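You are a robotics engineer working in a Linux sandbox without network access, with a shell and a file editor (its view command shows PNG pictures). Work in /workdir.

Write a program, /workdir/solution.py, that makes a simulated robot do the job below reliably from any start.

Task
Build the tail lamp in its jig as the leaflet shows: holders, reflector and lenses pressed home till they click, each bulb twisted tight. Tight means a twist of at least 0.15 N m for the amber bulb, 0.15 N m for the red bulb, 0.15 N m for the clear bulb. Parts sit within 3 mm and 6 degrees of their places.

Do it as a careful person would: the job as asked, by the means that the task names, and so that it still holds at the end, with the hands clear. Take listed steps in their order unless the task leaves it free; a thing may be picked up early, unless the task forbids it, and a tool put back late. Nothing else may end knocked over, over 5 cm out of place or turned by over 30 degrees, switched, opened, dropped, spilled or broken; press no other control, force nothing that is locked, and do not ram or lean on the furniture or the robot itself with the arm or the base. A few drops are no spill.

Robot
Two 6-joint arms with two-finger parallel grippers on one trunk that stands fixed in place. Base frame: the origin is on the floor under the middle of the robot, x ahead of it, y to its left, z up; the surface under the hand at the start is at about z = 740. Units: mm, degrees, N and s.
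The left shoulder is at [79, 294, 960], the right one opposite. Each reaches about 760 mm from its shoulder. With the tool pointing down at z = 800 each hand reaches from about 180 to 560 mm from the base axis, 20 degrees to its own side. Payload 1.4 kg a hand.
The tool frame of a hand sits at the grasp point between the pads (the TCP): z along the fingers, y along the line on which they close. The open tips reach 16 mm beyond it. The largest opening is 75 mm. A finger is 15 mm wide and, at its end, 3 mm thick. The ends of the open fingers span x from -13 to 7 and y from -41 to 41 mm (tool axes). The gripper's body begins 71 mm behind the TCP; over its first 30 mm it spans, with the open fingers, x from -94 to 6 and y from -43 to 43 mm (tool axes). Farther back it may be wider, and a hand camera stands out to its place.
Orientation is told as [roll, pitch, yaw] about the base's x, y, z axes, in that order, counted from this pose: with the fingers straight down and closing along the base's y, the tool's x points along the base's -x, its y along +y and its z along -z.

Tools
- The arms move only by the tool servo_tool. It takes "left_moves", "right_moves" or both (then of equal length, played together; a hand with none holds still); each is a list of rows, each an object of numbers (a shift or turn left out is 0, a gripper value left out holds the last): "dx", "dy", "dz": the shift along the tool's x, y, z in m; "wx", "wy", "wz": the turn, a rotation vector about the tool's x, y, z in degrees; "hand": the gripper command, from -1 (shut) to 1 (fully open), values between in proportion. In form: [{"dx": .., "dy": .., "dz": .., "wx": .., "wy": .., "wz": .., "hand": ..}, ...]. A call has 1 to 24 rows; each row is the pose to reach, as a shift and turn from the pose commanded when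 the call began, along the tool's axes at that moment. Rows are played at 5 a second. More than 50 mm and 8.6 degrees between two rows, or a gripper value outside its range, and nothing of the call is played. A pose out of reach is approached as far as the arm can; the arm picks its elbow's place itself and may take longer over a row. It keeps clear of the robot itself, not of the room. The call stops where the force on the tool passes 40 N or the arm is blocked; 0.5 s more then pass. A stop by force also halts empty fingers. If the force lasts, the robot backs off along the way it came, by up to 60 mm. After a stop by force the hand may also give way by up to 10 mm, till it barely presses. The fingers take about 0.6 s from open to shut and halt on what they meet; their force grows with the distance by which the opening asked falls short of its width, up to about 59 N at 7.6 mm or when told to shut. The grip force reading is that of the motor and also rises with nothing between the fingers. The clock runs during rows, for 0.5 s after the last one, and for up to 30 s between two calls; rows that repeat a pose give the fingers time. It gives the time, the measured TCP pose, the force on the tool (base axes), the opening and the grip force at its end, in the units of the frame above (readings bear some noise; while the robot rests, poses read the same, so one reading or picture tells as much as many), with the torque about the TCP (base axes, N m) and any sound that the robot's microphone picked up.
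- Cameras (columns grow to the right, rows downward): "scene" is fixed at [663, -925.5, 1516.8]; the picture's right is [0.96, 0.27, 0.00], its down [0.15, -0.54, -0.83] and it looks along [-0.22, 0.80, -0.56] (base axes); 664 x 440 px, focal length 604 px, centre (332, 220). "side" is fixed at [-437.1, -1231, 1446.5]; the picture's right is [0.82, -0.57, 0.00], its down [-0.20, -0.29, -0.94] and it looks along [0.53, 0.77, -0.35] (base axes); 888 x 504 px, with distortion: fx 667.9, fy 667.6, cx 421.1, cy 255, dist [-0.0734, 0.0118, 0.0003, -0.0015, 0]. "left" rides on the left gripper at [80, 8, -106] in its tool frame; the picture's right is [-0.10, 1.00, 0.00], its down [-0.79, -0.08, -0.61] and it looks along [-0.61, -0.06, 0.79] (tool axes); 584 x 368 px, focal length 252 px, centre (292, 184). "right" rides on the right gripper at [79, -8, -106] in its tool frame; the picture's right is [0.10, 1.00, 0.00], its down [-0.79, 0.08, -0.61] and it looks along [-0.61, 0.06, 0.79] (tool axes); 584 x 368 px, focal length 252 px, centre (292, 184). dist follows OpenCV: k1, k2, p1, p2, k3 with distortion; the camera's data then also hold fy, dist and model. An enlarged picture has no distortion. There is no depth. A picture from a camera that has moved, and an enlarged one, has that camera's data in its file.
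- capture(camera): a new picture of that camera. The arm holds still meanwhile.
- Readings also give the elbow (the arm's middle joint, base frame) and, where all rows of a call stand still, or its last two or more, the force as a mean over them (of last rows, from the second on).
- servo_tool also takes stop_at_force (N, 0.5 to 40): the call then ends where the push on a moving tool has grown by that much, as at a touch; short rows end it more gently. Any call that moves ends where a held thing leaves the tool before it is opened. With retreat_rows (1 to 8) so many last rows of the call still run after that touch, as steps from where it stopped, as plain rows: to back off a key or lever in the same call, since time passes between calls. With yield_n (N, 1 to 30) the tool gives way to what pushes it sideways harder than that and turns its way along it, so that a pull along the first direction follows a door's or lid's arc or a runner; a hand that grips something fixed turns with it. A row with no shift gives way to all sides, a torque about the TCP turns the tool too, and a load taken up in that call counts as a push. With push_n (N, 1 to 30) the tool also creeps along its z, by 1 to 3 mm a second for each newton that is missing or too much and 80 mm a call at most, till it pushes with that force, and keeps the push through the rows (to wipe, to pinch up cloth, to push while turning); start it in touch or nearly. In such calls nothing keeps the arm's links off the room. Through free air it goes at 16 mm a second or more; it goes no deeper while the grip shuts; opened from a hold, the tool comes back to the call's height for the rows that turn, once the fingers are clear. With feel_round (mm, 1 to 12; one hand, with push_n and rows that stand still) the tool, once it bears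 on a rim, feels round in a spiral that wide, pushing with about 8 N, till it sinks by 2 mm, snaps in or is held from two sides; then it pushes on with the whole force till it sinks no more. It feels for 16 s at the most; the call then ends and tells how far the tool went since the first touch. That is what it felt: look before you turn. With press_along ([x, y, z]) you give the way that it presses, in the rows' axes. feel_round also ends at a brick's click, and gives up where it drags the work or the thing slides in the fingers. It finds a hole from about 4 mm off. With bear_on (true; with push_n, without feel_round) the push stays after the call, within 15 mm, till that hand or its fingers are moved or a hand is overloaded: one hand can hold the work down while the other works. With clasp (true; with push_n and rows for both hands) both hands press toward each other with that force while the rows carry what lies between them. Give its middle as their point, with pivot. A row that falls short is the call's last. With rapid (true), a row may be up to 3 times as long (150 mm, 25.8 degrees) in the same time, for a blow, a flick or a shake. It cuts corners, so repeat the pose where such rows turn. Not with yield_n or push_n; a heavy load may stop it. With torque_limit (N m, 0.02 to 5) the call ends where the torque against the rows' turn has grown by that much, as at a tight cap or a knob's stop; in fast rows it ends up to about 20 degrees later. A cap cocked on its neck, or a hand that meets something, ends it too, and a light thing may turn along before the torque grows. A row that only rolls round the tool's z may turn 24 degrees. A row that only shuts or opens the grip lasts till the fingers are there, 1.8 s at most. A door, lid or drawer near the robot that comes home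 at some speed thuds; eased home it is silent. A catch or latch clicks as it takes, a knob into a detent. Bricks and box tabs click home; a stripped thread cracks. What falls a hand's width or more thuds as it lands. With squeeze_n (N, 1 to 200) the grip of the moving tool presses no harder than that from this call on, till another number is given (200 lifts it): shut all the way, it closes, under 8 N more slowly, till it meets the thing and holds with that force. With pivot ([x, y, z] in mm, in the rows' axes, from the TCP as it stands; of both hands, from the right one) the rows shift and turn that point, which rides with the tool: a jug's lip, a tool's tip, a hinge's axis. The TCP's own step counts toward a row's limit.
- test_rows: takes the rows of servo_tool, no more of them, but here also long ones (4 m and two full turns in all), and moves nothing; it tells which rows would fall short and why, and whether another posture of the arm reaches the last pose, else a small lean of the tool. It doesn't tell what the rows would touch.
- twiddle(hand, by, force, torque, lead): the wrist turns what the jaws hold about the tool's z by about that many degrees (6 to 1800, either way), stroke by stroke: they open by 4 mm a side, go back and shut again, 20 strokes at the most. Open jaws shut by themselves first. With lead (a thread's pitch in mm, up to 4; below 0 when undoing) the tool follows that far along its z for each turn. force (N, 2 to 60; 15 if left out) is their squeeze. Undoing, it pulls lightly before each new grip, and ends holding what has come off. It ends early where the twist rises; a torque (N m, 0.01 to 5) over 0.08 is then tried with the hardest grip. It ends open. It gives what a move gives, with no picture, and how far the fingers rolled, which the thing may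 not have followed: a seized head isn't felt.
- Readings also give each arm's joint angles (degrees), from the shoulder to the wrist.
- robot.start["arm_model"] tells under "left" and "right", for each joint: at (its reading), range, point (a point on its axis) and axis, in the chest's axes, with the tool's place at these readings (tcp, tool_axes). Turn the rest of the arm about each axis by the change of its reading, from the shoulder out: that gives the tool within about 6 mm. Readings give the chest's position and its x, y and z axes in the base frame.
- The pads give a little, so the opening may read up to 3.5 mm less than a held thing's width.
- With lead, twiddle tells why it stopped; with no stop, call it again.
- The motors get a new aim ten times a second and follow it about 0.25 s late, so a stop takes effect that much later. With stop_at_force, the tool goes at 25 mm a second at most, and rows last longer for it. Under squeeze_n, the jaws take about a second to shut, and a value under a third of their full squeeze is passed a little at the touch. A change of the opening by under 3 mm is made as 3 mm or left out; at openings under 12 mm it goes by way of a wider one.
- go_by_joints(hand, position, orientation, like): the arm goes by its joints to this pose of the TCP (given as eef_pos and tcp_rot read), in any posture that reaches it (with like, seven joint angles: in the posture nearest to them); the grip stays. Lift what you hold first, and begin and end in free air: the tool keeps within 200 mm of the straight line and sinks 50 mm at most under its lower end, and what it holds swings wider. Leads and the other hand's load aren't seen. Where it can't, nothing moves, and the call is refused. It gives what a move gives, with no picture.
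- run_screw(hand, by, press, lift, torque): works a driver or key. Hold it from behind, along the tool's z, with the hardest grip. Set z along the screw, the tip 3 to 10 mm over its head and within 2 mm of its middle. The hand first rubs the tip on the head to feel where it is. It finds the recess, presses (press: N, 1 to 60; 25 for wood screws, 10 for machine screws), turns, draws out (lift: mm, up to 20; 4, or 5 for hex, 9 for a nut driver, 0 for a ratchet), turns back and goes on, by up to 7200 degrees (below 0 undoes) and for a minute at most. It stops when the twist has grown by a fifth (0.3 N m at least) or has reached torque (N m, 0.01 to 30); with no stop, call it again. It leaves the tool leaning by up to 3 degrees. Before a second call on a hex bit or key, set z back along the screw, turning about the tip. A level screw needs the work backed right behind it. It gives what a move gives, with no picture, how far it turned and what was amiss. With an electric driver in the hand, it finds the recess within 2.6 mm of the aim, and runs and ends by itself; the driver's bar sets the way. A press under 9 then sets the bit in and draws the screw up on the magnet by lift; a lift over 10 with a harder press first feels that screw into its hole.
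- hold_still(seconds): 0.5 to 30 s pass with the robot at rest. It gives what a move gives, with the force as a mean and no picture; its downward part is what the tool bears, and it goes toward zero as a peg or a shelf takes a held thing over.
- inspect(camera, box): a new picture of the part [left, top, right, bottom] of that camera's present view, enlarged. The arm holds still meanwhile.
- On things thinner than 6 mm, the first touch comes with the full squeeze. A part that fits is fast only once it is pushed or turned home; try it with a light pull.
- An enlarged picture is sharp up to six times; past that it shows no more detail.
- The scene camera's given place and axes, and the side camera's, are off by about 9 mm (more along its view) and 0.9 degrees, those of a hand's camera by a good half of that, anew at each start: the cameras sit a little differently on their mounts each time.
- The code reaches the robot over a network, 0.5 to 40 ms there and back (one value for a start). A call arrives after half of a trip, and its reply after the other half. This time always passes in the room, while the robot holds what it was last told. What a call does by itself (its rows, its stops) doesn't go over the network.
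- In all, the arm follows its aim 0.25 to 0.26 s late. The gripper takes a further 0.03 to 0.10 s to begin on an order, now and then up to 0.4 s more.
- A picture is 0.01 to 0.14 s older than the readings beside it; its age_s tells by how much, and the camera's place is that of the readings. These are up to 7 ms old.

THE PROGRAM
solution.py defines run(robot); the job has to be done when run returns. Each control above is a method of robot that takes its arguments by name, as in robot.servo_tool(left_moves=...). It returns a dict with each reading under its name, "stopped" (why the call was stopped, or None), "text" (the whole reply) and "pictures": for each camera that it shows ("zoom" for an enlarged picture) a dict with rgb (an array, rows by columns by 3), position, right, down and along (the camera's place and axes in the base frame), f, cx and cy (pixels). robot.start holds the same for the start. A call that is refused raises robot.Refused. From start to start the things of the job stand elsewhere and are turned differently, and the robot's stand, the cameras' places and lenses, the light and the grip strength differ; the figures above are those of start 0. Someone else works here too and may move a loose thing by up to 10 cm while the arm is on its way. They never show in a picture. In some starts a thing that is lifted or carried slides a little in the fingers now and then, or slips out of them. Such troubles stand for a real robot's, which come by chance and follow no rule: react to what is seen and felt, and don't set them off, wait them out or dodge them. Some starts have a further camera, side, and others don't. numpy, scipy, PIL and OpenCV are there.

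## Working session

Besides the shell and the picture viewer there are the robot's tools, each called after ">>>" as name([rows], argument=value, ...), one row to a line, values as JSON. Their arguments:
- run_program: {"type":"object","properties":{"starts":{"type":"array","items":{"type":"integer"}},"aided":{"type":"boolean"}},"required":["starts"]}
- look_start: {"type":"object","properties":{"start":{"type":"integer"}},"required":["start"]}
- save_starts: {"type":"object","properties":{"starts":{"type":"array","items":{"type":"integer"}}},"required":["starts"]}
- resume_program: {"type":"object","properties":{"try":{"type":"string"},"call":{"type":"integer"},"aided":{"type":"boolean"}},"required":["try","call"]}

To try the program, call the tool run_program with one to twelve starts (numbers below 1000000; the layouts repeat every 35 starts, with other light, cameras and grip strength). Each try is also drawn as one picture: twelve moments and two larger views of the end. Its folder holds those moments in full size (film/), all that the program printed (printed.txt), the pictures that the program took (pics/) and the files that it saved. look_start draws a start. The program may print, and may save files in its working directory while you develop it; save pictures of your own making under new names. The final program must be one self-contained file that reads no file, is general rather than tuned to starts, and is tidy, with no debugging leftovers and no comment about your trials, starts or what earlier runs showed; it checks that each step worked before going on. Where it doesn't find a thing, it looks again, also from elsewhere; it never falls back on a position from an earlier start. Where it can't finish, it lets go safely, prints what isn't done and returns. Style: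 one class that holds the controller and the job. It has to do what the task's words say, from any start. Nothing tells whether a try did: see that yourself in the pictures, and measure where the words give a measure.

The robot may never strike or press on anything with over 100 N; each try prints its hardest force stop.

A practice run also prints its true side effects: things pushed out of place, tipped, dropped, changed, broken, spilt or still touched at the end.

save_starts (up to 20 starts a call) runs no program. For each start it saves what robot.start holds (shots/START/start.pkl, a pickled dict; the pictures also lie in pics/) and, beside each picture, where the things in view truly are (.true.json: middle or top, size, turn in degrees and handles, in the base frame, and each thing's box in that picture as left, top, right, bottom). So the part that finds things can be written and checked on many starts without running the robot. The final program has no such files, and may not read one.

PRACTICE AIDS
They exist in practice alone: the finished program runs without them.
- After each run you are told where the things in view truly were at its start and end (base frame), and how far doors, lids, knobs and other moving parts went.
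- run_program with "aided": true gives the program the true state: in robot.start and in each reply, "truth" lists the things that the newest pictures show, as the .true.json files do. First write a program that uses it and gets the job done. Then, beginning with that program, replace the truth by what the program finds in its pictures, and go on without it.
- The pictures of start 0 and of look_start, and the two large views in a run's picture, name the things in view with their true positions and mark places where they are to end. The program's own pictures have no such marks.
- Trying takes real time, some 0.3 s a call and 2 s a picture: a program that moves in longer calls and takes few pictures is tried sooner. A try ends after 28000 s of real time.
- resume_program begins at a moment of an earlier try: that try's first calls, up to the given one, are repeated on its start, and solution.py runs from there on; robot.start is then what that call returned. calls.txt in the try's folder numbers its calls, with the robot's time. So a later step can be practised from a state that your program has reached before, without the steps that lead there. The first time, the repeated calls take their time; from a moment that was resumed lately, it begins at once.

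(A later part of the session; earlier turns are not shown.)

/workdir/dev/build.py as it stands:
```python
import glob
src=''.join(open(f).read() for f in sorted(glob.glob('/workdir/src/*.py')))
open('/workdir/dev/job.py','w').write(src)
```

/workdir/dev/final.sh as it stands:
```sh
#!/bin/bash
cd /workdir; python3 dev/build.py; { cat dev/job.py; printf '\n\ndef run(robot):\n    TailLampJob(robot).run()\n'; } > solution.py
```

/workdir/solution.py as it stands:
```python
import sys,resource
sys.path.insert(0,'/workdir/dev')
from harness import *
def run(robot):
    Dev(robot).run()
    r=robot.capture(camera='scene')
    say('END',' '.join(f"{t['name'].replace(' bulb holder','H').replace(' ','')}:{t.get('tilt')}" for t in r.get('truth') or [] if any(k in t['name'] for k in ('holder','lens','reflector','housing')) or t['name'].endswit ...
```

```bash
cd /workdir; cat src/60_handling.py src/80_job.py
```

```text
    # ------------------------------------------------------------ handling

    def steer(self, hand, goal, within, opening=None):
        """Moves the tool to a pose near by, and again if it rests too far from it.  Tells whether the way was free."""
        before, stops = self.force(hand), 0
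        for _ in range(4):
            stopped = self.play(hand, [goal], opening, 1, 14, stop_at_force=12)
            miss, stops = between(self.tool(hand), goal), stops + bool(stopped)
            if stops > 1 or norm(self.force(hand)) > norm(before) + 8:
                return False
            if norm(miss[:3]) < within and norm(miss[3:]) < within:
                break
            self.take_stock(hand, bool(stopped))
        return True

    def lower(self, hand, goal, force=10):
        """Goes straight down to a pose, or till something is met twice.  Gives the height that is left."""
        heights = []
        while len(heights) < 4 and self.play(hand, [goal], None, 1, 5, stop_at_force=force):
            heights.append(self.height(hand))
            if len(heights) > 1 and heights[-2] - heights[-1] < 2.5:
                break
        return self.height(hand) - goal[2, 3]

    def rise(self, hand, by, opening=None, stride=25):
        return self.play(hand, [shift(z=by) @ self.aim(hand)], opening, 0, stride)

    def jaws(self, hand, opening, squeeze=200):
        self.play(hand, [], opening, 1, squeeze_n=squeeze)

    def take(self, thing, move):
        """Comes down on a thing from right over it and grips it, a lens lightly.  Tells whether the hand holds it."""
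        hand, grasp = move.hand, thing.T @ inv(move.grip)
        opening = min(move.grasp.width + 2 * JAW_GAP + abs(move.skew), FULL_OPEN)
        free = self.steer(hand, shift(z=30) @ grasp, 2.5, opening) and self.lower(hand, grasp) < 5
        if free:
            if norm(between(self.tool(hand), grasp)[:3]) > 2.5 and self.force(hand)[2] < 5:
                self.take_stock(hand)
                self.steer(hand, grasp, 2.5)
            self.jaws(hand, 0, LIGHT_SQUEEZE if thing.kind == "lens" else SQUEEZE)
        if not free or not -6 < self.width(hand) - move.grasp.width < 3:
            self.jaws(hand, opening)
            self.rise(hand, HOVER)
            self.failed.append(grasp)
            return False
        grip = inv(self.tool(hand)) @ thing.T
        thing.grip = thing.anchor = shift(y=-apply(grip, move.grasp.point)[1]) @ grip
        thing.width, thing.grasp, thing.balked, self.held[hand] = self.width(hand), move.grasp, 0, thing
        return True

    def pick(self, thing, move):
        """Picks up a thing that has just been located, if it is still there."""
        hand, expected, point = move.hand, thing.T, thing.grasps[0].point
        if not self.travel(hand, shift(z=HOVER) @ askew(thing, point, move.skew) @ inv(move.grip), FULL_OPEN, 2):
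            return False
        view = self.picture(hand, self.surroundings(thing, 22))
        fit = self.refit(view, thing, expected, self.spread(thing, expected, 2.5, 1.5, 2 if thing.leans else .7, 2))
        if (not fit or fit.quality < .45 * min(thing.quality, .6) and fit.found < .85
                or self.apart(thing, fit.T, expected)[0] > (8 if fit.quality < .6 else 15)):
            return False
        thing.T = self.untwisted(thing, fit.T, expected)
        thing.T = askew(thing, point, move.skew)
        if not self.take(thing, move):
            return False
        self.rise(hand, HOVER)
        return self.still_holds(hand)

    @staticmethod
    def untwisted(thing, T, like):
        """The pose T with such turns about its z as don't show, so as to be most like another."""
        D = inv(T) @ like
        spin = np.degrees(np.arctan2(D[1, 0] - D[0, 1], D[0, 0] + D[1, 1]))
        return T @ turn(2, round(spin * thing.symmetry / 360) * 360 / thing.symmetry if thing.symmetry else spin)

    def refit(self, view, thing, T, cov, starts=3):
        """Fits a thing that is expected at T with a covariance, by the edges that nothing hides."""
        points, eye, held = apply(T, thing.shape.edges[:, :3]), view.T[:3, 3], self.held[view.hand]
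        others = [(t, t.T) for t in self.known(thing, *getattr(thing, "members", ()))
                  if t.kind not in ("jig", "board", "leaflet")
                  and norm(middle_of(t) - apply(T, thing.middle)) < t.radius + thing.radius + 50]
        if held and held is not thing:
            others.append((held, view.T @ inv(self.mount[view.hand]) @ held.grip))
        shows, covers = np.ones(len(points), bool), view.mask.copy()
        for other, place in others:
            bears = other.kind == "housing" and other is not held
            shows &= ~hidden(apply(inv(place), eye), apply(inv(place), points), other.shape.solids, .4 if bears else -1.5)
            if not bears:
                covers |= covered(view, place, other.corners)
        shape = Record(edges=thing.shape.edges[shows], solids=thing.shape.solids)
        fits = list(filter(None, (fit_edges(view, shape, T, cov, 2 * sharpness(view), view.mask, start)
                                  for start in likely_poses(view, shape, T, cov, view.mask, starts))))
        for fit in fits:
            fit.colour = self.agreement(view, thing, fit.T, covers)[0]
            fit.quality = fit.colour * fit.found
        return max(fits, key=lambda fit: fit.merit + fit.colour, default=None)

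    def still_holds(self, hand):
        """Whether the jaws are still round the thing; if not, notes where it was lost."""
        thing = self.held[hand]
        if thing and (self.width(hand) < thing.width - 8 or self.reading[hand + "_grip_force"] < 3):
            thing.T, self.held[hand] = self.tool(hand) @ thing.grip, None
            thing.T[2, 3], thing.rests = BENCH_Z + 10, thing.all_rests
        return self.held[hand] is not None

    def fit_grip(self, view, grip, deviations, starts=1):
        """Fits the held thing near a grip, from which it may deviate about the pads' middle."""
        thing, tool = self.held[view.hand], view.T @ inv(self.mount[view.hand])
        J = carried(inv(grip) @ shift(*PAD))
        fit = self.refit(view, thing, tool @ grip, J @ np.diag(np.square(deviations)) @ J.T, starts)
        if not fit:
            return Record(grip=grip, found=0, score=0)
        fit.grip = inv(tool) @ self.untwisted(thing, fit.T, tool @ grip)
        swung = norm(between(thing.anchor, fit.grip)[3:])
        fit.score = max(fit.hits.sum() - .6 * (~fit.hits).sum(), 0) * (.5 + fit.colour) * (1 - swung / 150)
        return fit

    def check_grip(self, view):
        """Sees how the held thing sits between the fingers: about as it was gripped, or else slid down or swung.

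        That it has moved so must show against a second background too."""
        hand, thing = view.hand, self.held[view.hand]
        free, swing = (5, .7) if thing.kind == "bulb" else (1.2, 2)
        little, much = (1.2, .6, 1.2, free / 3, swing, free / 3), (3, .6, 3, free, 5, free)
        firm = self.fit_grip(view, thing.anchor, little, 3)
        thing.grip = firm.grip
        if firm.found > .85:
            return
        down = -self.tool(hand)[2, :3] * (1, 0, 1)
        changes = [(0, 0, 0, 0, y, 0) for y in range(-48, 49, 12)]
        changes += [(*down * slide, 0, y, 0) for slide in (7, 14, 21) for y in (-12, 0, 12)]
        changes += [(0, 0, 0, x, y, 0) for x in (-14, 14) for y in (-14, 0, 14) if thing.kind == "bulb"]
        loose = max((self.fit_grip(view, shift(*PAD) @ step(d) @ shift(*-PAD) @ thing.anchor, much) for d in changes),
                    key=lambda fit: fit.score)
        if loose.found > .65 and loose.score > 1.2 * firm.score:
            here = self.aim(hand)
            self.play(hand, [shift(z=30) @ here], None, 2)
            view = self.picture(hand, apply(self.tool(hand) @ loose.grip, thing.corners), 2.2)
            firm, loose = self.fit_grip(view, thing.anchor, little, 3), self.fit_grip(view, loose.grip, little, 2)
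            if loose.found > .65 and loose.score > 1.12 * firm.score:
                thing.grip = thing.anchor = loose.grip
                thing.grasp = min(thing.grasps, key=lambda grasp: norm(between(grasp.poses, inv(thing.grip)), axis=1).min())
            else:
                self.steer(hand, here, 3)

    def upright(self, hand, place):
        """The tool's pose, as near to the present one as may be, that brings the held thing to a place."""
        thing = self.held[hand]
        return self.untwisted(thing, place, self.aim(hand) @ thing.grip) @ inv(thing.grip)

    def let_go(self, hand, gap=JAW_GAP):
        """Opens the jaws by a gap a side and draws the hand off."""
        thing = self.held[hand]
        thing.T, self.held[hand] = self.tool(hand) @ thing.grip, None
        self.jaws(hand, min(thing.width + 2 * gap + 1, FULL_OPEN))
        self.rise(hand, HOVER - 15)

    def set_down(self, thing, move):
        """Puts the held thing on the bench; keeps it if it has swung or something seems to stand there."""
        hand, place = move.hand, move.release @ move.grip
        if not self.travel(hand, shift(z=HOVER) @ move.release, rest=2) or not self.still_holds(hand):
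            return
        self.check_grip(self.picture(hand, apply(self.tool(hand) @ thing.grip, thing.corners), 1.6))
        goal = self.upright(hand, place)
        if angle_between(goal[:3, 2], move.release[:3, 2]) > 14:
            if thing.balked < 2:
                thing.balked += 1
                return
            goal = shift(z=BENCH_Z - apply(move.release @ thing.grip, thing.corners)[:, 2].min()) @ move.release
        self.steer(hand, shift(z=14) @ goal, 4)
        if self.lower(hand, shift(z=-3) @ goal, 7) > 10 and not thing.balked:
            thing.balked += 1
            self.taken.append(np.r_[apply(place, thing.middle)[:2], BENCH_Z])
            self.rise(hand, HOVER)
        elif self.still_holds(hand):
            self.ease(hand)
            self.let_go(hand)
            thing.aside, thing.moves = False, thing.moves + 1

    def bear(self, hand, T, load):
        """Bears down with a load at the height that the tool has got to."""
        return self.play(hand, [shift(z=self.height(hand) - FLEX * load - T[2, 3]) @ T], None, 1, load=load)

    def ease(self, hand):
        """Takes the load off the hand, so that it stays where it is when the jaws open."""
        start = self.aim(hand)
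        for load in (0, -3, -6):
            if self.force(hand)[2] > 4:
                self.bear(hand, start, load)

    # ------------------------------------------------------------ the job

    def fetch(self, thing):
        """Gets a thing into a grasp that can seat it and gives that move.  A thing in the way only goes aside."""
        aside = thing.aside
        for _ in range(10):
            if not self.holder_of(thing):
                if aside and not thing.aside or thing.missed > 2:
                    break
                if not self.locate(thing):
                    thing.missed += 1
                    break
                thing.missed = 0
                move = self.plan(thing)
                if move.cost > HOPELESS and not self.draw_near(thing):
                    break
                if move.cost > HOPELESS or not self.pick(thing, move):
                    continue
            else:
                move = self.plan(thing)
            if move.final:
                return move
            self.set_down(thing, move)
        return None

    def draw_near(self, thing):
        """Brings a small thing that lies out of reach nearer: a lens is put over it and drawn back.

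        Tells whether that was worth trying."""
        spot = np.r_[middle_of(thing)[:2], BENCH_Z + 7]
        out = min((spot - self.shoulder[hand] for hand in SIDE), key=norm)
        radial = np.degrees(np.arctan2(out[1], out[0]))
        lenses = [t for t in self.loose() if t.kind == "lens" and t.T is not None]
        if thing.kind in ("housing", "lens") or norm(out[:2]) < FAR or not lenses:
            return False
        lens = min(lenses, key=lambda t: min(norm(middle_of(t) - self.shoulder[hand]) for hand in SIDE))
        lens.errand = shift(*spot) @ turn(2, radial) @ shift(x=-2)
        try:
            move = self.plan(lens).cost < AWKWARD and self.fetch(lens)
        finally:
            lens.errand = None
        if move and self.travel(move.hand, shift(z=HOVER - 10) @ move.release, rest=2):
            hand, relief = move.hand, self.relief(thing)
            self.jaws(hand, 0, SQUEEZE)
            self.steer(hand, shift(z=HOLDER_TOP + 8) @ move.release, 3)
            if self.lower(hand, move.release, 7) < 8:
                pulls = [np.linspace(0, -by, 5)[:, None] * about(2, radial + aside)[:, 0]
                         for by in (90, 60) for aside in (0, 20, -20, 40, -40)]
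                pull = max(pulls, key=lambda pull: min(self.path_room(hand, pose(pull) @ move.release, relief).min(), 2))
                self.play(hand, pose(pull) @ move.release, None, 1, 6, stop_at_force=15)
                thing.T = shift(*pull[-1]) @ thing.T
            self.rise(hand, HOVER)
        self.lay_down()
        return bool(move)

    def on_jig(self, thing):
        corners = apply(inv(self.jig.T) @ thing.T, thing.corners)
        return (np.abs(corners[:, :2]) < self.jig.corners.max(0)[:2]).all(1).any()

    def clear_jig(self):
        """Moves aside what lies on the jig.  Tells whether it is then bare."""
        for _ in range(12):
            there = [t for t in self.loose() if t.T is not None and t.kind != "housing" and self.on_jig(t)]
            if not there:
                return True
            thing = max(there, key=lambda t: apply(t.T, t.corners)[:, 2].max())
            thing.aside = True
            self.fetch(thing)
        return False

    def install(self, thing):
        """Fetches, seats and fastens one part, and sees that it sits."""
        if not thing.snapped and not self.left_standing(thing):
            move = (thing is not self.housing or self.clear_jig()) and self.fetch(thing)
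            if not move or not self.insert(thing, move):
                return False
        if thing is self.housing:
            return self.check_housing()
        straight = self.apart(thing, thing.T, self.seat(thing))[1] < 7
        if thing.kind == "bulb":
            thing.home = (straight or self.reseat(thing)) and self.tighten(thing)
        else:
            if straight and not thing.snapped:
                self.push_home(thing)
            thing.home = thing.snapped or self.reseat(thing) and thing.snapped
        if thing.home:
            thing.T = None
            self.reshape_lamp()
            self.check_housing()
        return thing.home

    def reshape_lamp(self):
        """Makes the parts that are home a part of the housing's shape."""
        parts = [t for t in self.things.values() if t.home and t is not self.housing]
        places = [shift(z=-THREAD * (t.kind == "bulb")) @ self.place_in_housing(t) for t in parts]
        self.housing.shape = join(housing_shape(), *(moved(t.shape, T) for t, T in zip(parts, places)))

    def secure(self):
        """After a catch was heard to let go, presses all parts home again but the holders under lenses."""
        self.popped = False
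        for thing in [t for t in self.things.values() if t.snapped and t.home]:
            over = [t for t in self.things.values() if t.home and t is not thing and t is not self.housing
                    and norm(between(self.seat(t), self.seat(thing))[:2]) < 1]
            if thing.kind == "holder" and len(over) > 1 or self.push_home(thing) or self.push_home(thing):
                continue
            if thing.kind != "holder" or not over:
                thing.T, thing.home, thing.snapped = self.seat(thing), False, False
                self.reshape_lamp()

    def lay_down(self, at_all_costs=False):
        """Puts what is still held on the bench, if it can be laid down properly or has to go."""
        for hand in SIDE:
            for _ in range(4):
                thing = self.held[hand]
                if thing:
                    thing.aside = True
                    move = self.plan(thing)
                    if move.cost < AWKWARD or at_all_costs:
                        self.set_down(thing, move)
                    thing.aside = False

    def attempt(self, action, *arguments):
        """Runs a step.  One that the robot refuses, or that can't be worked out from the pictures, has failed."""
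        try:
            return action(*arguments)
        except (self.robot.Refused, ValueError, IndexError) as trouble:
            print(f"{action.__name__} failed: {trouble}")
            for hand in SIDE:
                self.take_stock(hand, slack=True)
            return False

    def build(self, parts):
        """Installs the parts in their order; a part that fails is tried anew a few times."""
        while not all(thing.home for thing in parts):
            thing = next(thing for thing in parts if not thing.home)
            thing.tries, thing.moves = thing.tries + 1, 0
            if thing.tries > 7:
                return
            if not self.attempt(self.install, thing):
                self.attempt(self.lay_down)
                if self.housing.home:
                    self.attempt(self.check_housing)
                if thing.tries > 1:
                    thing.rests = thing.all_rests
            for _ in range(3):
                if self.popped:
                    self.attempt(self.secure)

    def run(self):
        parts = sorted((t for t in self.things.values() if t.kind in FITS), key=lambda t: list(FITS).index(t.kind))
        if self.attempt(self.survey) or self.attempt(self.survey):
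            self.build(parts)
        self.attempt(self.lay_down, True)
        for hand in SIDE:
            self.attempt(self.travel, hand, self.parking(hand))
        undone = [thing.name for thing in parts if not thing.home]
        print("Not done: " + ", ".join(undone) if undone else "The tail lamp is built.")
```

```bash
cd /workdir; cat src/70_seating.py
```

```text
    # ------------------------------------------------------------ seating the parts

    def lamp_shift(self, view):
        """By what motion the jig and the lamp in it lie off their known place in a view, if they show."""
        lamp = self.jig
        if self.housing.home:
            shape = join(lamp.shape, moved(self.housing.shape, inv(lamp.T) @ self.housing.T))
            lamp = Record(**{**vars(lamp), "shape": shape, "members": [self.housing]})
        tools = self.links(view.hand, view.joints + np.eye(7, 6) * JOINT_PLAY)[0]
        J = between(lamp.T, tools[6] @ inv(tools[:6]) @ lamp.T)
        fit = self.refit(view, lamp, lamp.T, J.T @ J + np.diag(np.square([1.3, 1.3, 1.3, .4, .4, .3])), 5)
        return fit.T @ inv(lamp.T) if fit and fit.found > .5 else None

    def line_up(self, thing, hand):
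        """The tool's pose that seats the held thing, as one picture shows both.

        Where the housing hides the jig, the jig's surveyed place will do."""
        places = np.array([self.seat(thing), self.tool(hand) @ thing.grip])
        view = self.picture(hand, np.vstack(apply(places, thing.corners)), 2.2)
        self.check_grip(view)
        off = self.lamp_shift(view)
        if off is None:
            off = self.lamp_shift(self.picture(hand))
        if off is None and thing is self.housing:
            off = np.eye(4)
        return None if off is None else self.upright(hand, off @ places[0])

    def approach(self, thing, move):
        """Brings the held thing to just over its seat and gives the tool's pose that seats it."""
        hand, fit = move.hand, FITS[thing.kind]
        for _ in range(4):
            goal = self.line_up(thing, hand) if self.still_holds(hand) else None
            if goal is None or angle_between(goal[:3, 2], move.release[:3, 2]) > 14:
                break
            miss = between(shift(z=fit.entry + 6) @ goal, self.tool(hand))
            if norm(miss[:3]) < 6 and norm(miss[3:]) < 5:
                return goal
            climb = goal[2, 3] + fit.hover - self.aim(hand)[2, 3]
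            if climb > 8:
                self.rise(hand, climb)
            if not (self.steer(hand, shift(z=fit.hover) @ goal, 3) and self.steer(hand, shift(z=fit.entry + 6) @ goal, 3)):
                self.rise(hand, 12)
        return None

    def press(self, hand, thing):
        """Presses a part straight down, harder and harder, till it clicks or gives way without a click."""
        fit, start, level = FITS[thing.kind], self.aim(hand), self.height(hand)
        for load in range(10, fit.press + 12, 4):
            gone = level - self.height(hand) > 2 * fit.catch + 3.5
            if self.clicks or gone or self.force(hand)[2] > fit.press or self.bear(hand, start, load):
                break
        thing.snapped |= self.clicks > 0

    def shows_lamp_raised(self, view, by):
        """Whether a view shows the lamp so much higher rather than in the jig."""
        places = [self.housing.T, shift(z=by) @ self.housing.T]
        fits = [self.refit(view, self.housing, T, self.spread(self.housing, T, 2.5, 3.5, 1.5, 1)) for T in places]
        low, high = (fit.found if fit else 0 for fit in fits)
        return high > max(low + .1, .45)

    def caught(self, hand):
        """Whether the held bulb has been right in, so that the lamp rises with it.  It is then put back down."""
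        bulb, lift = self.held[hand], FITS["bulb"].entry + 8
        seated = shift(z=self.seat(bulb)[2, 3] - (self.aim(hand) @ bulb.grip)[2, 3]) @ self.aim(hand)
        self.steer(hand, shift(z=lift) @ seated, 4)
        if not self.shows_lamp_raised(self.picture(hand), self.height(hand) - seated[2, 3]):
            return False
        self.lower(hand, shift(z=-5) @ seated)
        return True

    def leave(self, thing, hand):
        """Lets go of a thing in its seat."""
        self.ease(hand)
        self.let_go(hand, FITS[thing.kind].gap)
        thing.T = shift(z=FITS[thing.kind].catch) @ self.seat(thing)
        return True

    def insert(self, thing, move):
        """Brings the held thing into its seat, presses it if it has to click, and lets go of it there.

        Where it stays on the rim, it is not pressed, which would tilt it against its neighbours, but lined
        up anew and then tried a little to each side.  A bulb swings between the pads at such a touch, so it
        gets only one try from each grasp."""
        hand, fit = move.hand, FITS[thing.kind]
        if not self.travel(hand, shift(z=fit.hover) @ move.release, rest=2):
            return False
        if thing.kind == "lens":
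            self.jaws(hand, 0, SQUEEZE)
        offsets = np.vstack([np.zeros((2, 3)), ring(fit.play, 0, n=4)[[1, 3, 0, 2]], np.zeros((1, 3)), ring(1.6 * fit.play, 0, n=4)])
        for attempt, (x, y, _) in enumerate(offsets[thing.tries - 1:thing.tries] if thing.kind == "bulb" else offsets):
            goal = None if self.popped else self.approach(thing, move)
            if goal is None:
                break
            self.steer(hand, shift(x, y, fit.entry + 2.5) @ goal, 2.5)
            self.clicks = 0
            left = self.lower(hand, shift(x, y, fit.catch - 5) @ goal) + fit.catch - 5
            inside = left < (fit.entry + fit.catch) / 2 or thing.kind == "bulb" and self.caught(hand)
            if fit.press and (self.clicks or left < (fit.entry + fit.catch) / 2 + 1.2 + attempt / 4):
                self.press(hand, thing)
            if self.still_holds(hand) and (thing.snapped or inside and (fit.entry > 10 or attempt > 5)):
                return self.leave(thing, hand)
            self.steer(hand, shift(z=fit.entry + 6) @ goal, 4)
        self.rise(hand, fit.hover)
        return False

    def push_home(self, thing):
        """Presses on a part in its seat with the fingertips.  Tells whether it was felt at about its height."""
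        relief, top = self.relief(), self.seat(thing)[:3, 3]
        top[2] = under(relief[0], top)
        T = shift(*top) @ turn(2, np.arange(0, 360, 15))[:, None] @ turn(1, np.arange(-36, 37, 12)) @ pose(axes=DOWN) @ shift(z=-16)
        T = T.reshape(-1, 4, 4)
        costs = {hand: self.tool_costs(hand, shift(z=4) @ T, 6, relief) for hand in SIDE}
        hand = min(costs, key=lambda hand: costs[hand].min())
        goal = T[costs[hand].argmin()]
        if not self.travel(hand, shift(z=40) @ goal, 17, 2):
            return False
        off = self.lamp_shift(self.picture(hand))
        goal = goal if off is None else off @ goal
        self.steer(hand, shift(z=14) @ goal, 3)
        self.clicks = 0
        felt = 1 < self.lower(hand, shift(z=-9) @ goal) < 15
        if felt:
            self.press(hand, thing)
        self.rise(hand, HOVER)
        return felt

    def sight_seated(self, view, thing, expected):
        """The fit of a thing that is expected in its seat, with the lamp's shift in that view, if both show."""
        off = self.lamp_shift(view)
        if off is None:
            return None
        for spread in ((1.2, 1.8, 1.5, 1), (3.5, 3, 7, 3)):
            fit = self.refit(view, thing, off @ expected, self.spread(thing, expected, *spread))
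            if fit and fit.found > .55 and fit.colour > .3:
                fit.T, fit.off = self.untwisted(thing, fit.T, expected), off
                return fit
        return None

    def sightings_of(self, thing, expected):
        """The fits of a thing that is expected in its seat, from one side after the other."""
        hand = "left" if self.jig.T[1, 3] > 0 else "right"
        hand = min(SIDE, key=lambda h: (norm(self.aim(h)[:3, 3] - self.parking(h)[:3, 3]) < 60, h != hand))
        for yaw in (None, -60 * SIDE[hand], 40 * SIDE[hand]):
            view = self.look(hand, self.jig.T[:3, 3], 240, apply(self.jig.T, self.jig.corners), yaw, opening=FULL_OPEN)
            fit = self.sight_seated(view, thing, expected)
            if fit:
                yield fit

    def check_housing(self):
        """Looks at the housing and notes whether it sits in the jig."""
        housing, housing.home = self.housing, False
        for fit in self.sightings_of(housing, self.jig.T):
            if np.less(self.apart(housing, fit.T, fit.off @ self.jig.T), (3, 2.5)).all():
                housing.T = self.jig.T @ step(between(fit.off @ self.jig.T, fit.T) * (.6, .6, 0, 0, 0, .6))
                housing.home = True
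                break
        return housing.home

    def left_standing(self, thing):
        """Whether a part that was let go in its seat is still seen there, straight or not."""
        if thing is self.housing or thing.T is None or self.holder_of(thing) or self.apart(thing, thing.T, self.seat(thing))[0] > 12:
            return False
        fit = next(self.sightings_of(thing, thing.T), None)
        if fit and self.apart(thing, fit.T, fit.off @ self.seat(thing))[1] > 7:
            thing.T = inv(fit.off) @ fit.T
        return bool(fit)

    def overhead(self, thing, longest=0):
        """The easiest grasp from above of a seated thing, and how far it can turn clockwise from there."""
        relief, moves = self.relief(thing), []
        for hand in SIDE:
            for grasp in (grasp for grasp in thing.grasps if abs(grasp.lean) <= 36 and grasp.seating < HOPELESS):
                poses = grasp.poses[::-1]
                cost = worst = self.tool_costs(hand, thing.T @ poses, grasp.width, relief) + abs(grasp.lean) / 12
                for k in range(longest // 15 + 1):
                    worst = np.maximum(worst, np.roll(cost, -k))
                    if k >= 2 or not longest:
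                        moves.append(Record(hand=hand, grasp=grasp, grip=inv(poses[worst.argmin()]), skew=0,
                                            stroke=15 * k, cost=worst.min() + longest / (15 * k or 1)))
        return min(moves, key=lambda move: move.cost)

    def take_seated(self, thing, move):
        """Grips a thing that stands in its seat.  Where it doesn't show time and again, the lamp tells its place."""
        standing, opening = thing.T, min(move.grasp.width + 30, FULL_OPEN)
        if not self.travel(move.hand, shift(z=40) @ standing @ inv(move.grip), opening, 2):
            return False
        view = self.picture(move.hand, self.surroundings(thing, 30))
        fit = self.sight_seated(view, thing, standing)
        off = self.lamp_shift(view) if not fit and thing.tries > 3 else None
        if not fit and off is None:
            self.failed += [self.aim(move.hand)] * 2
            return False
        seen = fit.T if fit else off @ standing
        thing.T = shift(*apply(seen, move.grasp.point) - apply(standing, move.grasp.point)) @ standing
        return self.take(thing, move)

    def reseat(self, thing):
        """Takes a thing that stands in its seat with a straighter grasp, and seats it anew."""
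        move = self.overhead(thing)
        move.release = self.seat(thing) @ inv(move.grip)
        if not self.take_seated(thing, move):
            return False
        if thing.kind == "bulb" and self.caught(move.hand):
            return self.leave(thing, move.hand)
        return self.insert(thing, move)

    def twist(self, hand, angles, **options):
        """Turns the held bulb clockwise.  The hand bears on it meanwhile, which keeps the holder from turning along."""
        axis = shift(*apply(self.aim(hand) @ self.held[hand].grip, (0, 0, GLOBE_Z)))
        return self.play(hand, axis @ turn(2, -np.array(angles)) @ inv(axis) @ self.aim(hand), None, 1, load=BEARING, **options)

    def tighten(self, bulb):
        """Twists a bulb that stands in its holder, stroke by stroke, till it is felt to bear the torque.

        A stop that comes before the thread can have run out has to be felt twice."""
        standing, turned = bulb.T, 0
        for _ in range(7):
            move = self.overhead(bulb, 165)
            if not self.take_seated(bulb, move):
                bulb.T = standing
                return False
            hand, start, torque = move.hand, self.tool(move.hand), 0
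            self.bear(hand, start, BEARING / 2)
            self.bear(hand, start, BEARING)
            if self.twist(hand, np.arange(5, move.stroke - 9, 5), torque_limit=TIGHT + .03):
                self.bear(hand, self.tool(hand), BEARING)
                for _ in range(10):
                    self.twist(hand, [.9])
                    torque = self.reading[hand + "_moment"][2] - WRIST_FRICTION
                    if torque > TIGHT + .02:
                        break
            turned += norm(between(start, self.tool(hand))[3:])
            self.ease(hand)
            self.let_go(hand)
            bulb.T = standing
            if torque >= TIGHT:
                if turned > 60:
                    return True
                turned = 60
        return False
```

```bash
cd /workdir; dev/final.sh; wc solution.py; awk '{ if (length($0) > 120) c++ } END { print c, "lines over 120" }' solution.py; awk '{ if (length($0) > 125) print FILENAME": "FNR": "length($0) }' solution.py; python3 -c "import ast;ast.parse(open('solution.py').read())"; python3 -m pyflakes solution.py 2>&1 | head; grep -n "open(\|truth\|pickle\|print(" solution.py; grep -n -i "trial\|start [0-9]\|run [0-9]\|earlier" solution.py
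```

```text
  2085  13846 111504 solution.py
22 lines over 120
solution.py: 1153: 127
solution.py: 1154: 127
solution.py: 1158: 137
solution.py: 1227: 138
solution.py: 1276: 126
solution.py: 1772: 133
solution.py: 1793: 132
solution.py: 1844: 133
solution.py: 1893: 128
python3.13: No module named pyflakes
2051:            print(f"{action.__name__} failed: {trouble}")
2081:        print("Not done: " + ", ".join(undone) if undone else "The tail lamp is built.")
1056:        """Keeps a view's sighting of the jig or the fingers for the calibration, in place of an earlier one."""
```

```bash
cd /workdir; cat src/30_sight.py src/40_room.py
```

```text
    # ------------------------------------------------------------ finding things

    def colour_map(self, view, colour):
        """How surely each pixel has a colour, from 0 to 1."""
        if colour not in view.colours:
            red, green, blue = (np.log((channel + 5) / float(tint))
                                for channel, tint in zip(cv2.split(view.smooth), self.tint[view.hand]))
            values = (red - green, blue - green, (red + green + blue) / 3)
            inside = [np.minimum(value - low, high - value) / soft + .5
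                      for value, (low, high), soft in zip(values, COLOURS[colour], (.04, .04, .25))]
            view.colours[colour] = np.clip(np.minimum.reduce(inside), 0, 1)
        return view.colours[colour]

    def balance(self, view):
        """Takes the bench top's colour from a picture that shows mostly the bench."""
        seen = view.smooth[~view.mask] + 5
        seen = seen[seen.sum(1) > np.percentile(seen.sum(1), 35)]
        self.tint[view.hand] = np.median(seen, axis=0)
        view.colours.clear()

    def known(self, *but):
        return [t for t in self.things.values()
                if t.T is not None and all(t is not other for other in but + tuple(self.held.values()))]

    def support(self, thing, spot):
        """The height of what a thing at this spot stands on."""
        height = BENCH_Z
        if thing.kind not in ("jig", "board", "leaflet"):
            for other in self.known(thing):
                if other.kind in ("jig", "board", "housing"):
                    base = other.shape.solids[0].corners
                    if (np.abs(apply(inv(other.T), np.r_[spot[:2], other.T[2, 3]])[:2]) < base.max(0)[:2]).all():
                        height = max(height, apply(other.T, base)[:, 2].max())
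        return height

    def on_bench(self, spot):
        """Whether a spot lies over the bench, and near enough to be of use."""
        x, y, _ = apply(inv(self.jig.T), spot)
        return (BENCH_X[0] < x < BENCH_X[1] and BENCH_Y[0] - 30 < y < BENCH_Y[1]
                and any(norm((spot - shoulder)[:2]) < TOO_FAR for shoulder in self.shoulder.values()))

    def blind(self, view, thing):
        """The pixels that tell nothing about a thing: the hand, other things and all but the bench."""
        out = view.mask.copy()
        if thing is not self.jig:
            out |= ~covered(view, self.jig.T, [(x, y, z) for x in np.linspace(*BENCH_X, 25)
                                               for y in np.linspace(*BENCH_Y, 25) for z in (-JIG_TOP, 30)])
        for other in self.known(thing):
            if other.kind == "leaflet":
                out |= grown(covered(view, other.T, other.shape.edges[:, :3]), int(view.f / 40))
            elif apply(inv(view.T) @ other.T, other.corners)[:, 2].min() > 20:
                for colour, area in painted(view, other, other.T).items():
                    if colour not in ("brown", "wood", "black") or alike(colour, thing.colour):
                        out |= grown(area, int(1.5 + view.f / 250))
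        return out

    def blobs(self, view, thing, blind):
        """Patches of a thing's colour as (promise, pixel), the likeliest first."""
        colours = [thing.colour] + ["black"] * (thing.kind == "reflector" and thing.rests is thing.all_rests)
        found = ((np.max([self.colour_map(view, colour) for colour in colours], 0) > .5) & ~blind).astype(np.uint8)
        found = cv2.morphologyEx(found, cv2.MORPH_OPEN, np.ones((3, 3), np.uint8))
        found = cv2.morphologyEx(found, cv2.MORPH_CLOSE, np.ones((5, 5), np.uint8))
        _, _, stats, centres = cv2.connectedComponentsWithStats(found)
        out = []
        for k in np.argsort(-stats[1:, cv2.CC_STAT_AREA])[:10] + 1:
            spot = on_plane(view, centres[k], BENCH_Z + thing.rests[0][2, 3] + thing.middle[2])
            outline = pixels(view, shift(*spot[:2], BENCH_Z) @ thing.rests[0], thing.corners)
            ratio = stats[k, cv2.CC_STAT_AREA] / max(cv2.contourArea(cv2.convexHull(outline.astype(np.float32))), 1)
            distance = norm(spot - view.T[:3, 3])
            if ratio > .1 and distance < 900:
                out.append((min(ratio / .7, 1, 1.5 / ratio) / (distance + 300), centres[k]))
        return sorted(out, key=lambda blob: -blob[0])

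    def match(self, view, thing, pixel, blind, again=2):
        """The few resting poses near a pixel that cover a thing's colours best."""
        height = apply(thing.rests[0], thing.middle)[2]
        floor = self.support(thing, on_plane(view, pixel, BENCH_Z + 5 + height))
        spot = on_plane(view, pixel, floor + height)
        scale = 24 * apply(inv(view.T), spot)[2] / (thing.radius * view.f)
        warp = np.c_[scale * np.eye(2), 56 - scale * np.asarray(pixel)]
        small = Record(T=view.T, f=view.f * scale, centre=(view.centre - pixel) * scale + 38, size=np.array([76, 76]))
        evidence, tried = {}, []
        for colour in {p.colour for p in thing.shape.patches} & set(COLOURS):
            vote = ((2 * self.colour_map(view, colour) - .9) * ~blind).astype(np.float32)
            evidence[colour] = cv2.warpAffine(cv2.GaussianBlur(vote, (0, 0), max(.4 / scale, .3)), warp, (112, 112))
        for r, rest in enumerate(thing.rests):
            upright = abs(rest[2, 2]) > .9
            span = 360 if not upright else 360 / thing.symmetry if thing.symmetry else 1
            for yaw in np.arange(0, span, 15 if thing.radius < 60 else 6):
                T = shift(*spot[:2], floor) @ turn(2, yaw) @ rest
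                score = sum(cv2.matchTemplate(evidence[colour], area.astype(np.float32), cv2.TM_CCORR)
                            for colour, area in painted(small, thing, T).items() if colour in evidence)
                _, best, _, corner = cv2.minMaxLoc(score)
                moved = on_plane(view, pixel + (np.array(corner) - 18) / scale, spot[2])
                tried.append((best, r, shift(*(moved - spot)) @ T))
        tried.sort(key=lambda entry: -entry[0])
        chosen = [tried[0][1:]]
        for score, r, T in tried:
            same = [other for k, other in chosen if k == r]
            if score > .75 * tried[0][0] and len(same) < 3 and all(self.apart(thing, T, U)[1] > 40 for U in same):
                chosen.append((r, T))
        better = pixels(view, chosen[0][1], thing.middle)
        if again and norm(better - pixel) * scale > (2 if thing.radius > 60 else 8):
            return self.match(view, thing, better, blind, again - 1)
        return [T for _, T in chosen]

    @staticmethod
    def apart(thing, A, B):
        """The distance and the angle between two poses of a thing, but for turns that don't show."""
        distance = norm(apply(A, thing.middle) - apply(B, thing.middle))
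        if not thing.symmetry:
            return distance, angle_between(A[:3, 2], B[:3, 2])
        return distance, min(norm(between(A @ turn(2, 360 * k / thing.symmetry), B)[3:])
                             for k in range(thing.symmetry))

    @staticmethod
    def spread(thing, T, across, up, tilt, yaw):
        """The covariance of a thing's pose from deviations of its middle in the base's axes."""
        J = carried(pose(thing.middle, T[:3, :3].T))
        return J @ np.diag(np.square([across, across, up, tilt, tilt, yaw])) @ J.T

    def agreement(self, view, thing, T, blind):
        """How well the colours agree with a thing at T, from 0 to 1, and how much of it shows."""
        X = apply(inv(view.T) @ T, thing.corners)
        outline = project(view, X).astype(np.float32)
        size = max(cv2.contourArea(cv2.convexHull(outline)), 1)
        rim = int(np.sqrt(size) / 7) + 2
        low, high = np.clip([outline.min(0) - rim, outline.max(0) + rim + 1], 0, view.size).astype(int)
        if X[:, 2].min() < 20 or (high - low).min() < 4:
            return 0., 0.
        window = np.s_[low[1]:high[1], low[0]:high[0]]
        areas = painted(Record(T=view.T, f=view.f, centre=view.centre - low, size=high - low), thing, T)
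        whole, open_ = np.logical_or.reduce(list(areas.values())), ~blind[window]
        right = sum((self.colour_map(view, colour)[window] if colour in COLOURS else area)[area & open_].sum()
                    for colour, area in areas.items())
        spilt = self.colour_map(view, thing.colour)[window][grown(whole, rim) & ~grown(whole, 1) & open_].sum()
        shown = (whole & open_).sum()
        return right / (shown + spilt + 1), min(shown / size, 1.)

    def settle(self, view, thing, T, slack=1.):
        """Fits a thing that rests at about T."""
        depth = max(apply(inv(view.T) @ T, thing.middle)[2], 50)
        T = shift(z=self.support(thing, apply(T, thing.middle)) - apply(T, thing.corners)[:, 2].min()) @ T
        return fit_edges(view, thing.shape, T, self.spread(thing, T, 15, slack, slack, 15),
                         max(thing.radius / 14, 3.5) * view.f / depth, view.mask)

    def find(self, thing, views, near=None, slack=1., tries=5):
        """The fit of a thing that agrees best with these views, if need be within 120 mm of a pose."""
        blinds, fits = [self.blind(view, thing) for view in views], []
        spot = None if near is None else apply(near, thing.middle)
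        blobs = [(promise, k, pixel) for k, view in enumerate(views)
                 for promise, pixel in self.blobs(view, thing, blinds[k])
                 if near is None or norm(on_plane(view, pixel, spot[2]) - spot) < 120 + thing.radius]
        guesses = [(k, T) for _, k, pixel in sorted(blobs, key=lambda blob: -blob[0])[:tries]
                   for T in self.match(views[k], thing, pixel, blinds[k])]
        for k, T in guesses + [(0, near)] * (near is not None):
            fit = self.settle(views[k], thing, T, slack)
            if fit and (not thing.grasps or self.on_bench(apply(fit.T, thing.middle))):
                colour, shown = np.array([self.agreement(v, thing, fit.T, b) for v, b in zip(views, blinds)]).T
                fit.colour, fit.view = colour @ shown / max(shown.sum(), .7), views[k]
                fit.quality = fit.colour * fit.found
                fits.append(fit)
        for view in views:
            view.colours.clear()
        return max(fits, key=lambda fit: fit.quality * np.sqrt(fit.hits.sum()), default=None)

    def find_leaflet(self, views):
        """Finds the leaflet's lower edge, beyond the jig, in a plan of the bench made from the views."""
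        leaflet, edge = self.things["leaflet"], np.inf
        slope = leaflet.corners[:, 2].max() / leaflet.corners[:, 1].max()
        x, y = np.meshgrid(np.arange(-480, 481, 4.), np.arange(20, 441, 4.))
        strip = np.full((17, 121), -1, np.float32)
        strip[9:, 8:-8] = 1
        frames = [self.jig.T @ shift(z=-JIG_TOP) @ turn(2, yaw) for yaw in range(-24, 25, 2)]
        for _ in range(2):
            tried = []
            for frame in frames:
                votes = np.zeros(x.shape, np.float32)
                for view in views:
                    X = apply(inv(view.T) @ frame, np.stack([x, y, slope * np.clip(y - edge, 0, 40)], -1))
                    vote = ((2 * self.colour_map(view, "white") - 1) * ~view.mask).astype(np.float32)
                    votes += cv2.remap(vote, project(view, X).astype(np.float32), None, cv2.INTER_LINEAR) * (X[..., 2] > 50)
                _, score, _, (i, j) = cv2.minMaxLoc(cv2.matchTemplate(np.clip(votes, -1, 1), strip, cv2.TM_CCORR))
                tried.append((score, x[0, i + 60], y[j + 9, 0] - 2, frame))
            score, middle, edge, frame = max(tried, key=lambda entry: entry[0])
            frames = [frame]
        if score > .35 * strip.size:
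            leaflet.T = frame @ shift(middle, edge)

    # ------------------------------------------------------------ calibration

    def sight_fingers(self, view):
        """Notes where the camera sees its own fingers."""
        hand = view.hand
        tool, J = view.T @ inv(camera_mount(hand)), carried(camera_mount(hand))
        cov, nothing = J @ np.diag(np.square(MOUNT_SPREAD)) @ J.T, np.zeros_like(view.mask)
        starts = [view.T @ shift(x, y, z) @ inv(camera_mount(hand))
                  for x in (-5, 5) for y in (-5, 5) for z in (-10, 0, 10)]
        fits = [fit_edges(view, finger_shape(view.width), tool, cov, view.f / 22, nothing, T) for T in starts]
        fit = max(filter(None, fits), key=lambda fit: fit.found, default=None)
        if fit and fit.found > .5:
            self.note(view, fit, (.6, .6, .6, .5, .5, .5), False)

    def note(self, view, fit, noise, of_jig):
        """Keeps a view's sighting of the jig or the fingers for the calibration, in place of an earlier one."""
        cov = inv(fit.information + 1e-6 * np.eye(6)) + np.diag(np.square(noise))
        self.sightings = [s for s in self.sightings if s.joints is not view.joints]
        self.sightings.append(Record(hand=view.hand, joints=view.joints, seen=inv(view.T) @ fit.T, of_jig=of_jig,
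                                     weight=np.linalg.cholesky(inv(cov)).T))
        view.found = fit.found
        self.calibrate()
        self.place_view(view)

    def calibrate(self):
        """Solves for both arms' joint offsets and shifts, their cameras' seats and the jig's place."""
        def arm(hand, x):
            """Fifteen unknowns make an arm; it is nearly true at a usual pose before its shoulder."""
            shoulder = self.shoulder[hand]
            usual = pose(shoulder + (280, 0, -100), DOWN)
            bent = arm_links(hand, shoulder, arm_joints(hand, shoulder, usual) + x[..., :6])[0]
            return x[..., :6], x[..., 12:] + (usual - bent)[..., :3, 3], camera_mount(hand) @ step(x[..., 6:12])

        def jig_at(x):
            return shift(z=BENCH_Z + JIG_TOP) @ step(x[..., [0, 1, 0, 0, 0, 2]] * (1, 1, 0, 0, 0, 1))

        def misses(X):
            out = [X[:, :30] / np.tile(np.r_[JOINT_SPREAD, MOUNT_SPREAD, 3, 3, 3], 2), (X[:, 30:] - x[30:]) / 200]
            for k, hand in enumerate(SIDE):
                joints, offset, mount = arm(hand, X[:, 15 * k:15 * k + 15])
                for s in (s for s in self.sightings if s.hand == hand):
                    tool = arm_links(hand, self.shoulder[hand] + offset, s.joints + joints)[0]
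                    miss = between(mount @ s.seen, inv(tool) @ jig_at(X[:, 30:]) if s.of_jig else np.eye(4)) @ s.weight.T
                    out.append(miss / (1 + miss[0] @ miss[0] / 40) ** .5)
            return np.hstack(out)

        jig = np.eye(4) if self.jig.T is None else self.jig.T
        x = np.r_[self.solved, jig[:2, 3], np.degrees(np.arctan2(jig[1, 0], jig[0, 0]))]
        for _ in range(20):
            m = misses(x + np.vstack([np.zeros(33), 1e-4 * np.eye(33)]))
            change = np.linalg.lstsq((m[1:] - m[0]).T / 1e-4, -m[0], rcond=None)[0]
            x = x + change
            if np.abs(change).max() < .02:
                break
        self.solved = x[:30]
        for k, hand in enumerate(SIDE):
            self.joint_offset[hand], self.arm_offset[hand], self.mount[hand] = arm(hand, x[15 * k:15 * k + 15])
        if self.jig.T is not None:
            self.jig.T = jig_at(x[30:])

    # ------------------------------------------------------------ keeping clear

    def relief(self, *but, floor=0):
        """Height maps of the bench and all that stands on it, by how many mm they are widened."""
        heights = np.full(MAP_CELLS, BENCH_Z + floor, np.float32)
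        heights[:int((self.chest[0] + SLAB_FRONT - 8) / CELL)] = self.chest[2] + SLAB_TOP - 8
        for thing in self.known(*but):
            for body in thing.shape.solids:
                corners = apply(thing.T, body.corners)
                i, j = np.nonzero(chart(corners))
                top = corners[:, 2].max()
                if thing.kind == "leaflet":
                    depth = apply(inv(thing.T), np.c_[(np.c_[i, j] + .5) * CELL + MAP_CORNER, i * 0 + BENCH_Z])[:, 1]
                    top = BENCH_Z + (top - BENCH_Z) * ramp(depth, -8, body.corners[:, 1].max() - 8)
                heights[i, j] = np.maximum(heights[i, j], top)
        if self.jig.T is not None:
            heights[:, int((self.jig.T[1, 3] - BENCH_X[0] - MAP_CORNER[1]) / CELL):] = 2000
        return {by: cv2.dilate(heights, cv2.getStructuringElement(cv2.MORPH_ELLIPSE, (by + 1, by + 1)))
                for by in (0, 2, 4, 8, 16)}

    @staticmethod
    def above(heights, points):
        """The least height of each set of points over a height map."""
        return (points[..., 2] - under(heights, points)).min(-1)

    def body_room(self, hand, T, width, relief):
        """How far the gripper's body and the wrist stay above the things and off the other arm."""
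        points = hand_points(width)
        P = self.bulk(hand, T, points[points[:, 2] < -30])
        parked = np.maximum(np.maximum(SIDE[hand] * P[..., 1] + 230, P[..., 0] - 400), 940 - P[..., 2]).min(-1)
        return np.minimum(self.above(relief[16], P), parked)

    def path_room(self, hand, T, relief):
        """How far the hand and what it holds stay above the things at the tool poses T."""
        room = np.minimum(self.body_room(hand, T, self.width(hand), relief) - 8,
                          self.above(relief[8], apply(T, hand_points(self.width(hand)))))
        thing = self.held[hand]
        if thing:
            room = np.minimum(room, self.above(relief[8], apply(T @ thing.grip, thing.shape.edges[::7, :3])))
        return room

    def ways(self, hand, goal, floor):
        """Paths to a tool pose: first the clear ones, from the lowest up, then the less clear ones."""
        start, relief, others = self.aim(hand), self.relief(floor=floor), []
        needed = min(5, self.margin(hand, np.array([start, goal])).min() - .5)
        rooms = np.insert(np.minimum(self.path_room(hand, np.array([start, goal]), relief) - 1, 14), 1, 14)
        for pull in (0, 60, -50, 130):
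            for level in (0, 80, 95, 110, 130, 170, 230):
                ends = []
                for T in (start, goal):
                    inward = unit(np.r_[self.shoulder[hand][:2] - T[:2, 3], 0])
                    lifted = shift(*pull * inward[:2], max(BENCH_Z + level - T[2, 3], abs(pull) / 3)) @ T
                    ends += [lifted if self.margin(hand, lifted) > needed or not pull else shift(z=lifted[2, 3] - T[2, 3]) @ T]
                legs = [[start, ends[0]], [ends[0], *self.joint_path(hand, *ends)], subdivide(ends[1], [ends[1], goal], 22, 7)]
                merit = 0
                for leg, room in zip(legs, rooms):
                    fine = np.array(subdivide(leg[0], leg, 12, 4))
                    merit += min(self.path_room(hand, fine, relief).min() - room, 0) + 5 * min(self.margin(hand, fine).min() - needed, 0)
                path = [B for leg in legs for A, B in zip(leg, leg[1:]) if norm(between(A, B)) > .05] or [goal]
                if merit == 0:
                    yield path
                else:
                    others.append((merit - len(others) / 10, path))
        yield from (path for _, path in sorted(others, key=lambda way: -way[0])[:5])

    def travel(self, hand, goal, opening=None, rest=1):
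        """Brings the tool to a pose, with the other arm parked.  Tells whether it got there.

        Where the robot can follow none of the paths, it goes half way and tries anew from there."""
        other, opening = "right" if hand == "left" else "left", None if self.held[hand] else opening
        if norm(self.aim(other)[:3, 3] - self.parking(other)[:3, 3]) > 60 and norm(between(goal, self.parking(hand))) > 1:
            self.travel(other, self.parking(other), rest=0)
        for floor in (LENS_TOP - 10, LENS_TOP + 25, LENS_TOP + 25):
            whole, again = tee(islice(self.ways(hand, goal, floor), 8))
            halves = (path[:len(path) // 2] for path in again if len(path) > 5)
            path = next((path for path in chain(whole, halves) if self.in_reach(hand, path)), None)
            if not path:
                break
            arrives = norm(between(path[-1], goal)) < 1
            if self.play(hand, path, opening, rest if arrives else 2):
                self.failed.append(goal)
            elif arrives:
                return True
            else:
                self.take_stock(hand)
            if self.held[hand] and not self.still_holds(hand):
                return False
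        self.failed += [goal] * 3
        return False

    def parking(self, hand):
        return pose(self.shoulder[hand] + (205, 30 * SIDE[hand], 35), about(1, -9) @ DOWN)

    def look(self, hand, point, distance, points=None, yaw=None, pitch=0, roll=0, opening=None):
        """Looks at a point from as near the wished side as can be reached."""
        radial = np.degrees(np.arctan2(*(point - self.shoulder[hand])[1::-1]))
        yaw = radial if yaw is None else yaw
        options = [(abs(dy) / 30 + abs(dp) / 15 + dd / 40 + abs(roll - r) / 15,
                    self.viewpoint(hand, point, distance + dd, yaw + dy, pitch + dp, r))
                   for dy in range(-90, 91, 15) for dp in range(-45, 31, 15) for dd in (0, 35, 80, 140, 220)
                   for r in {roll, 0}]
        T = np.array([T for _, T in options])
        margin = self.margin(hand, T)
        cost = (np.array([c for c, _ in options]) + 2 * np.maximum(6 - margin, 0) + 20 * ramp(margin, 3, 0)
                + np.maximum(22 - self.path_room(hand, T, self.relief(floor=LENS_TOP - 10)), 0))
        any(self.travel(hand, T[k], opening, 2) for k in cost.argsort()[:12:4])
        return self.picture(hand, points)
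```

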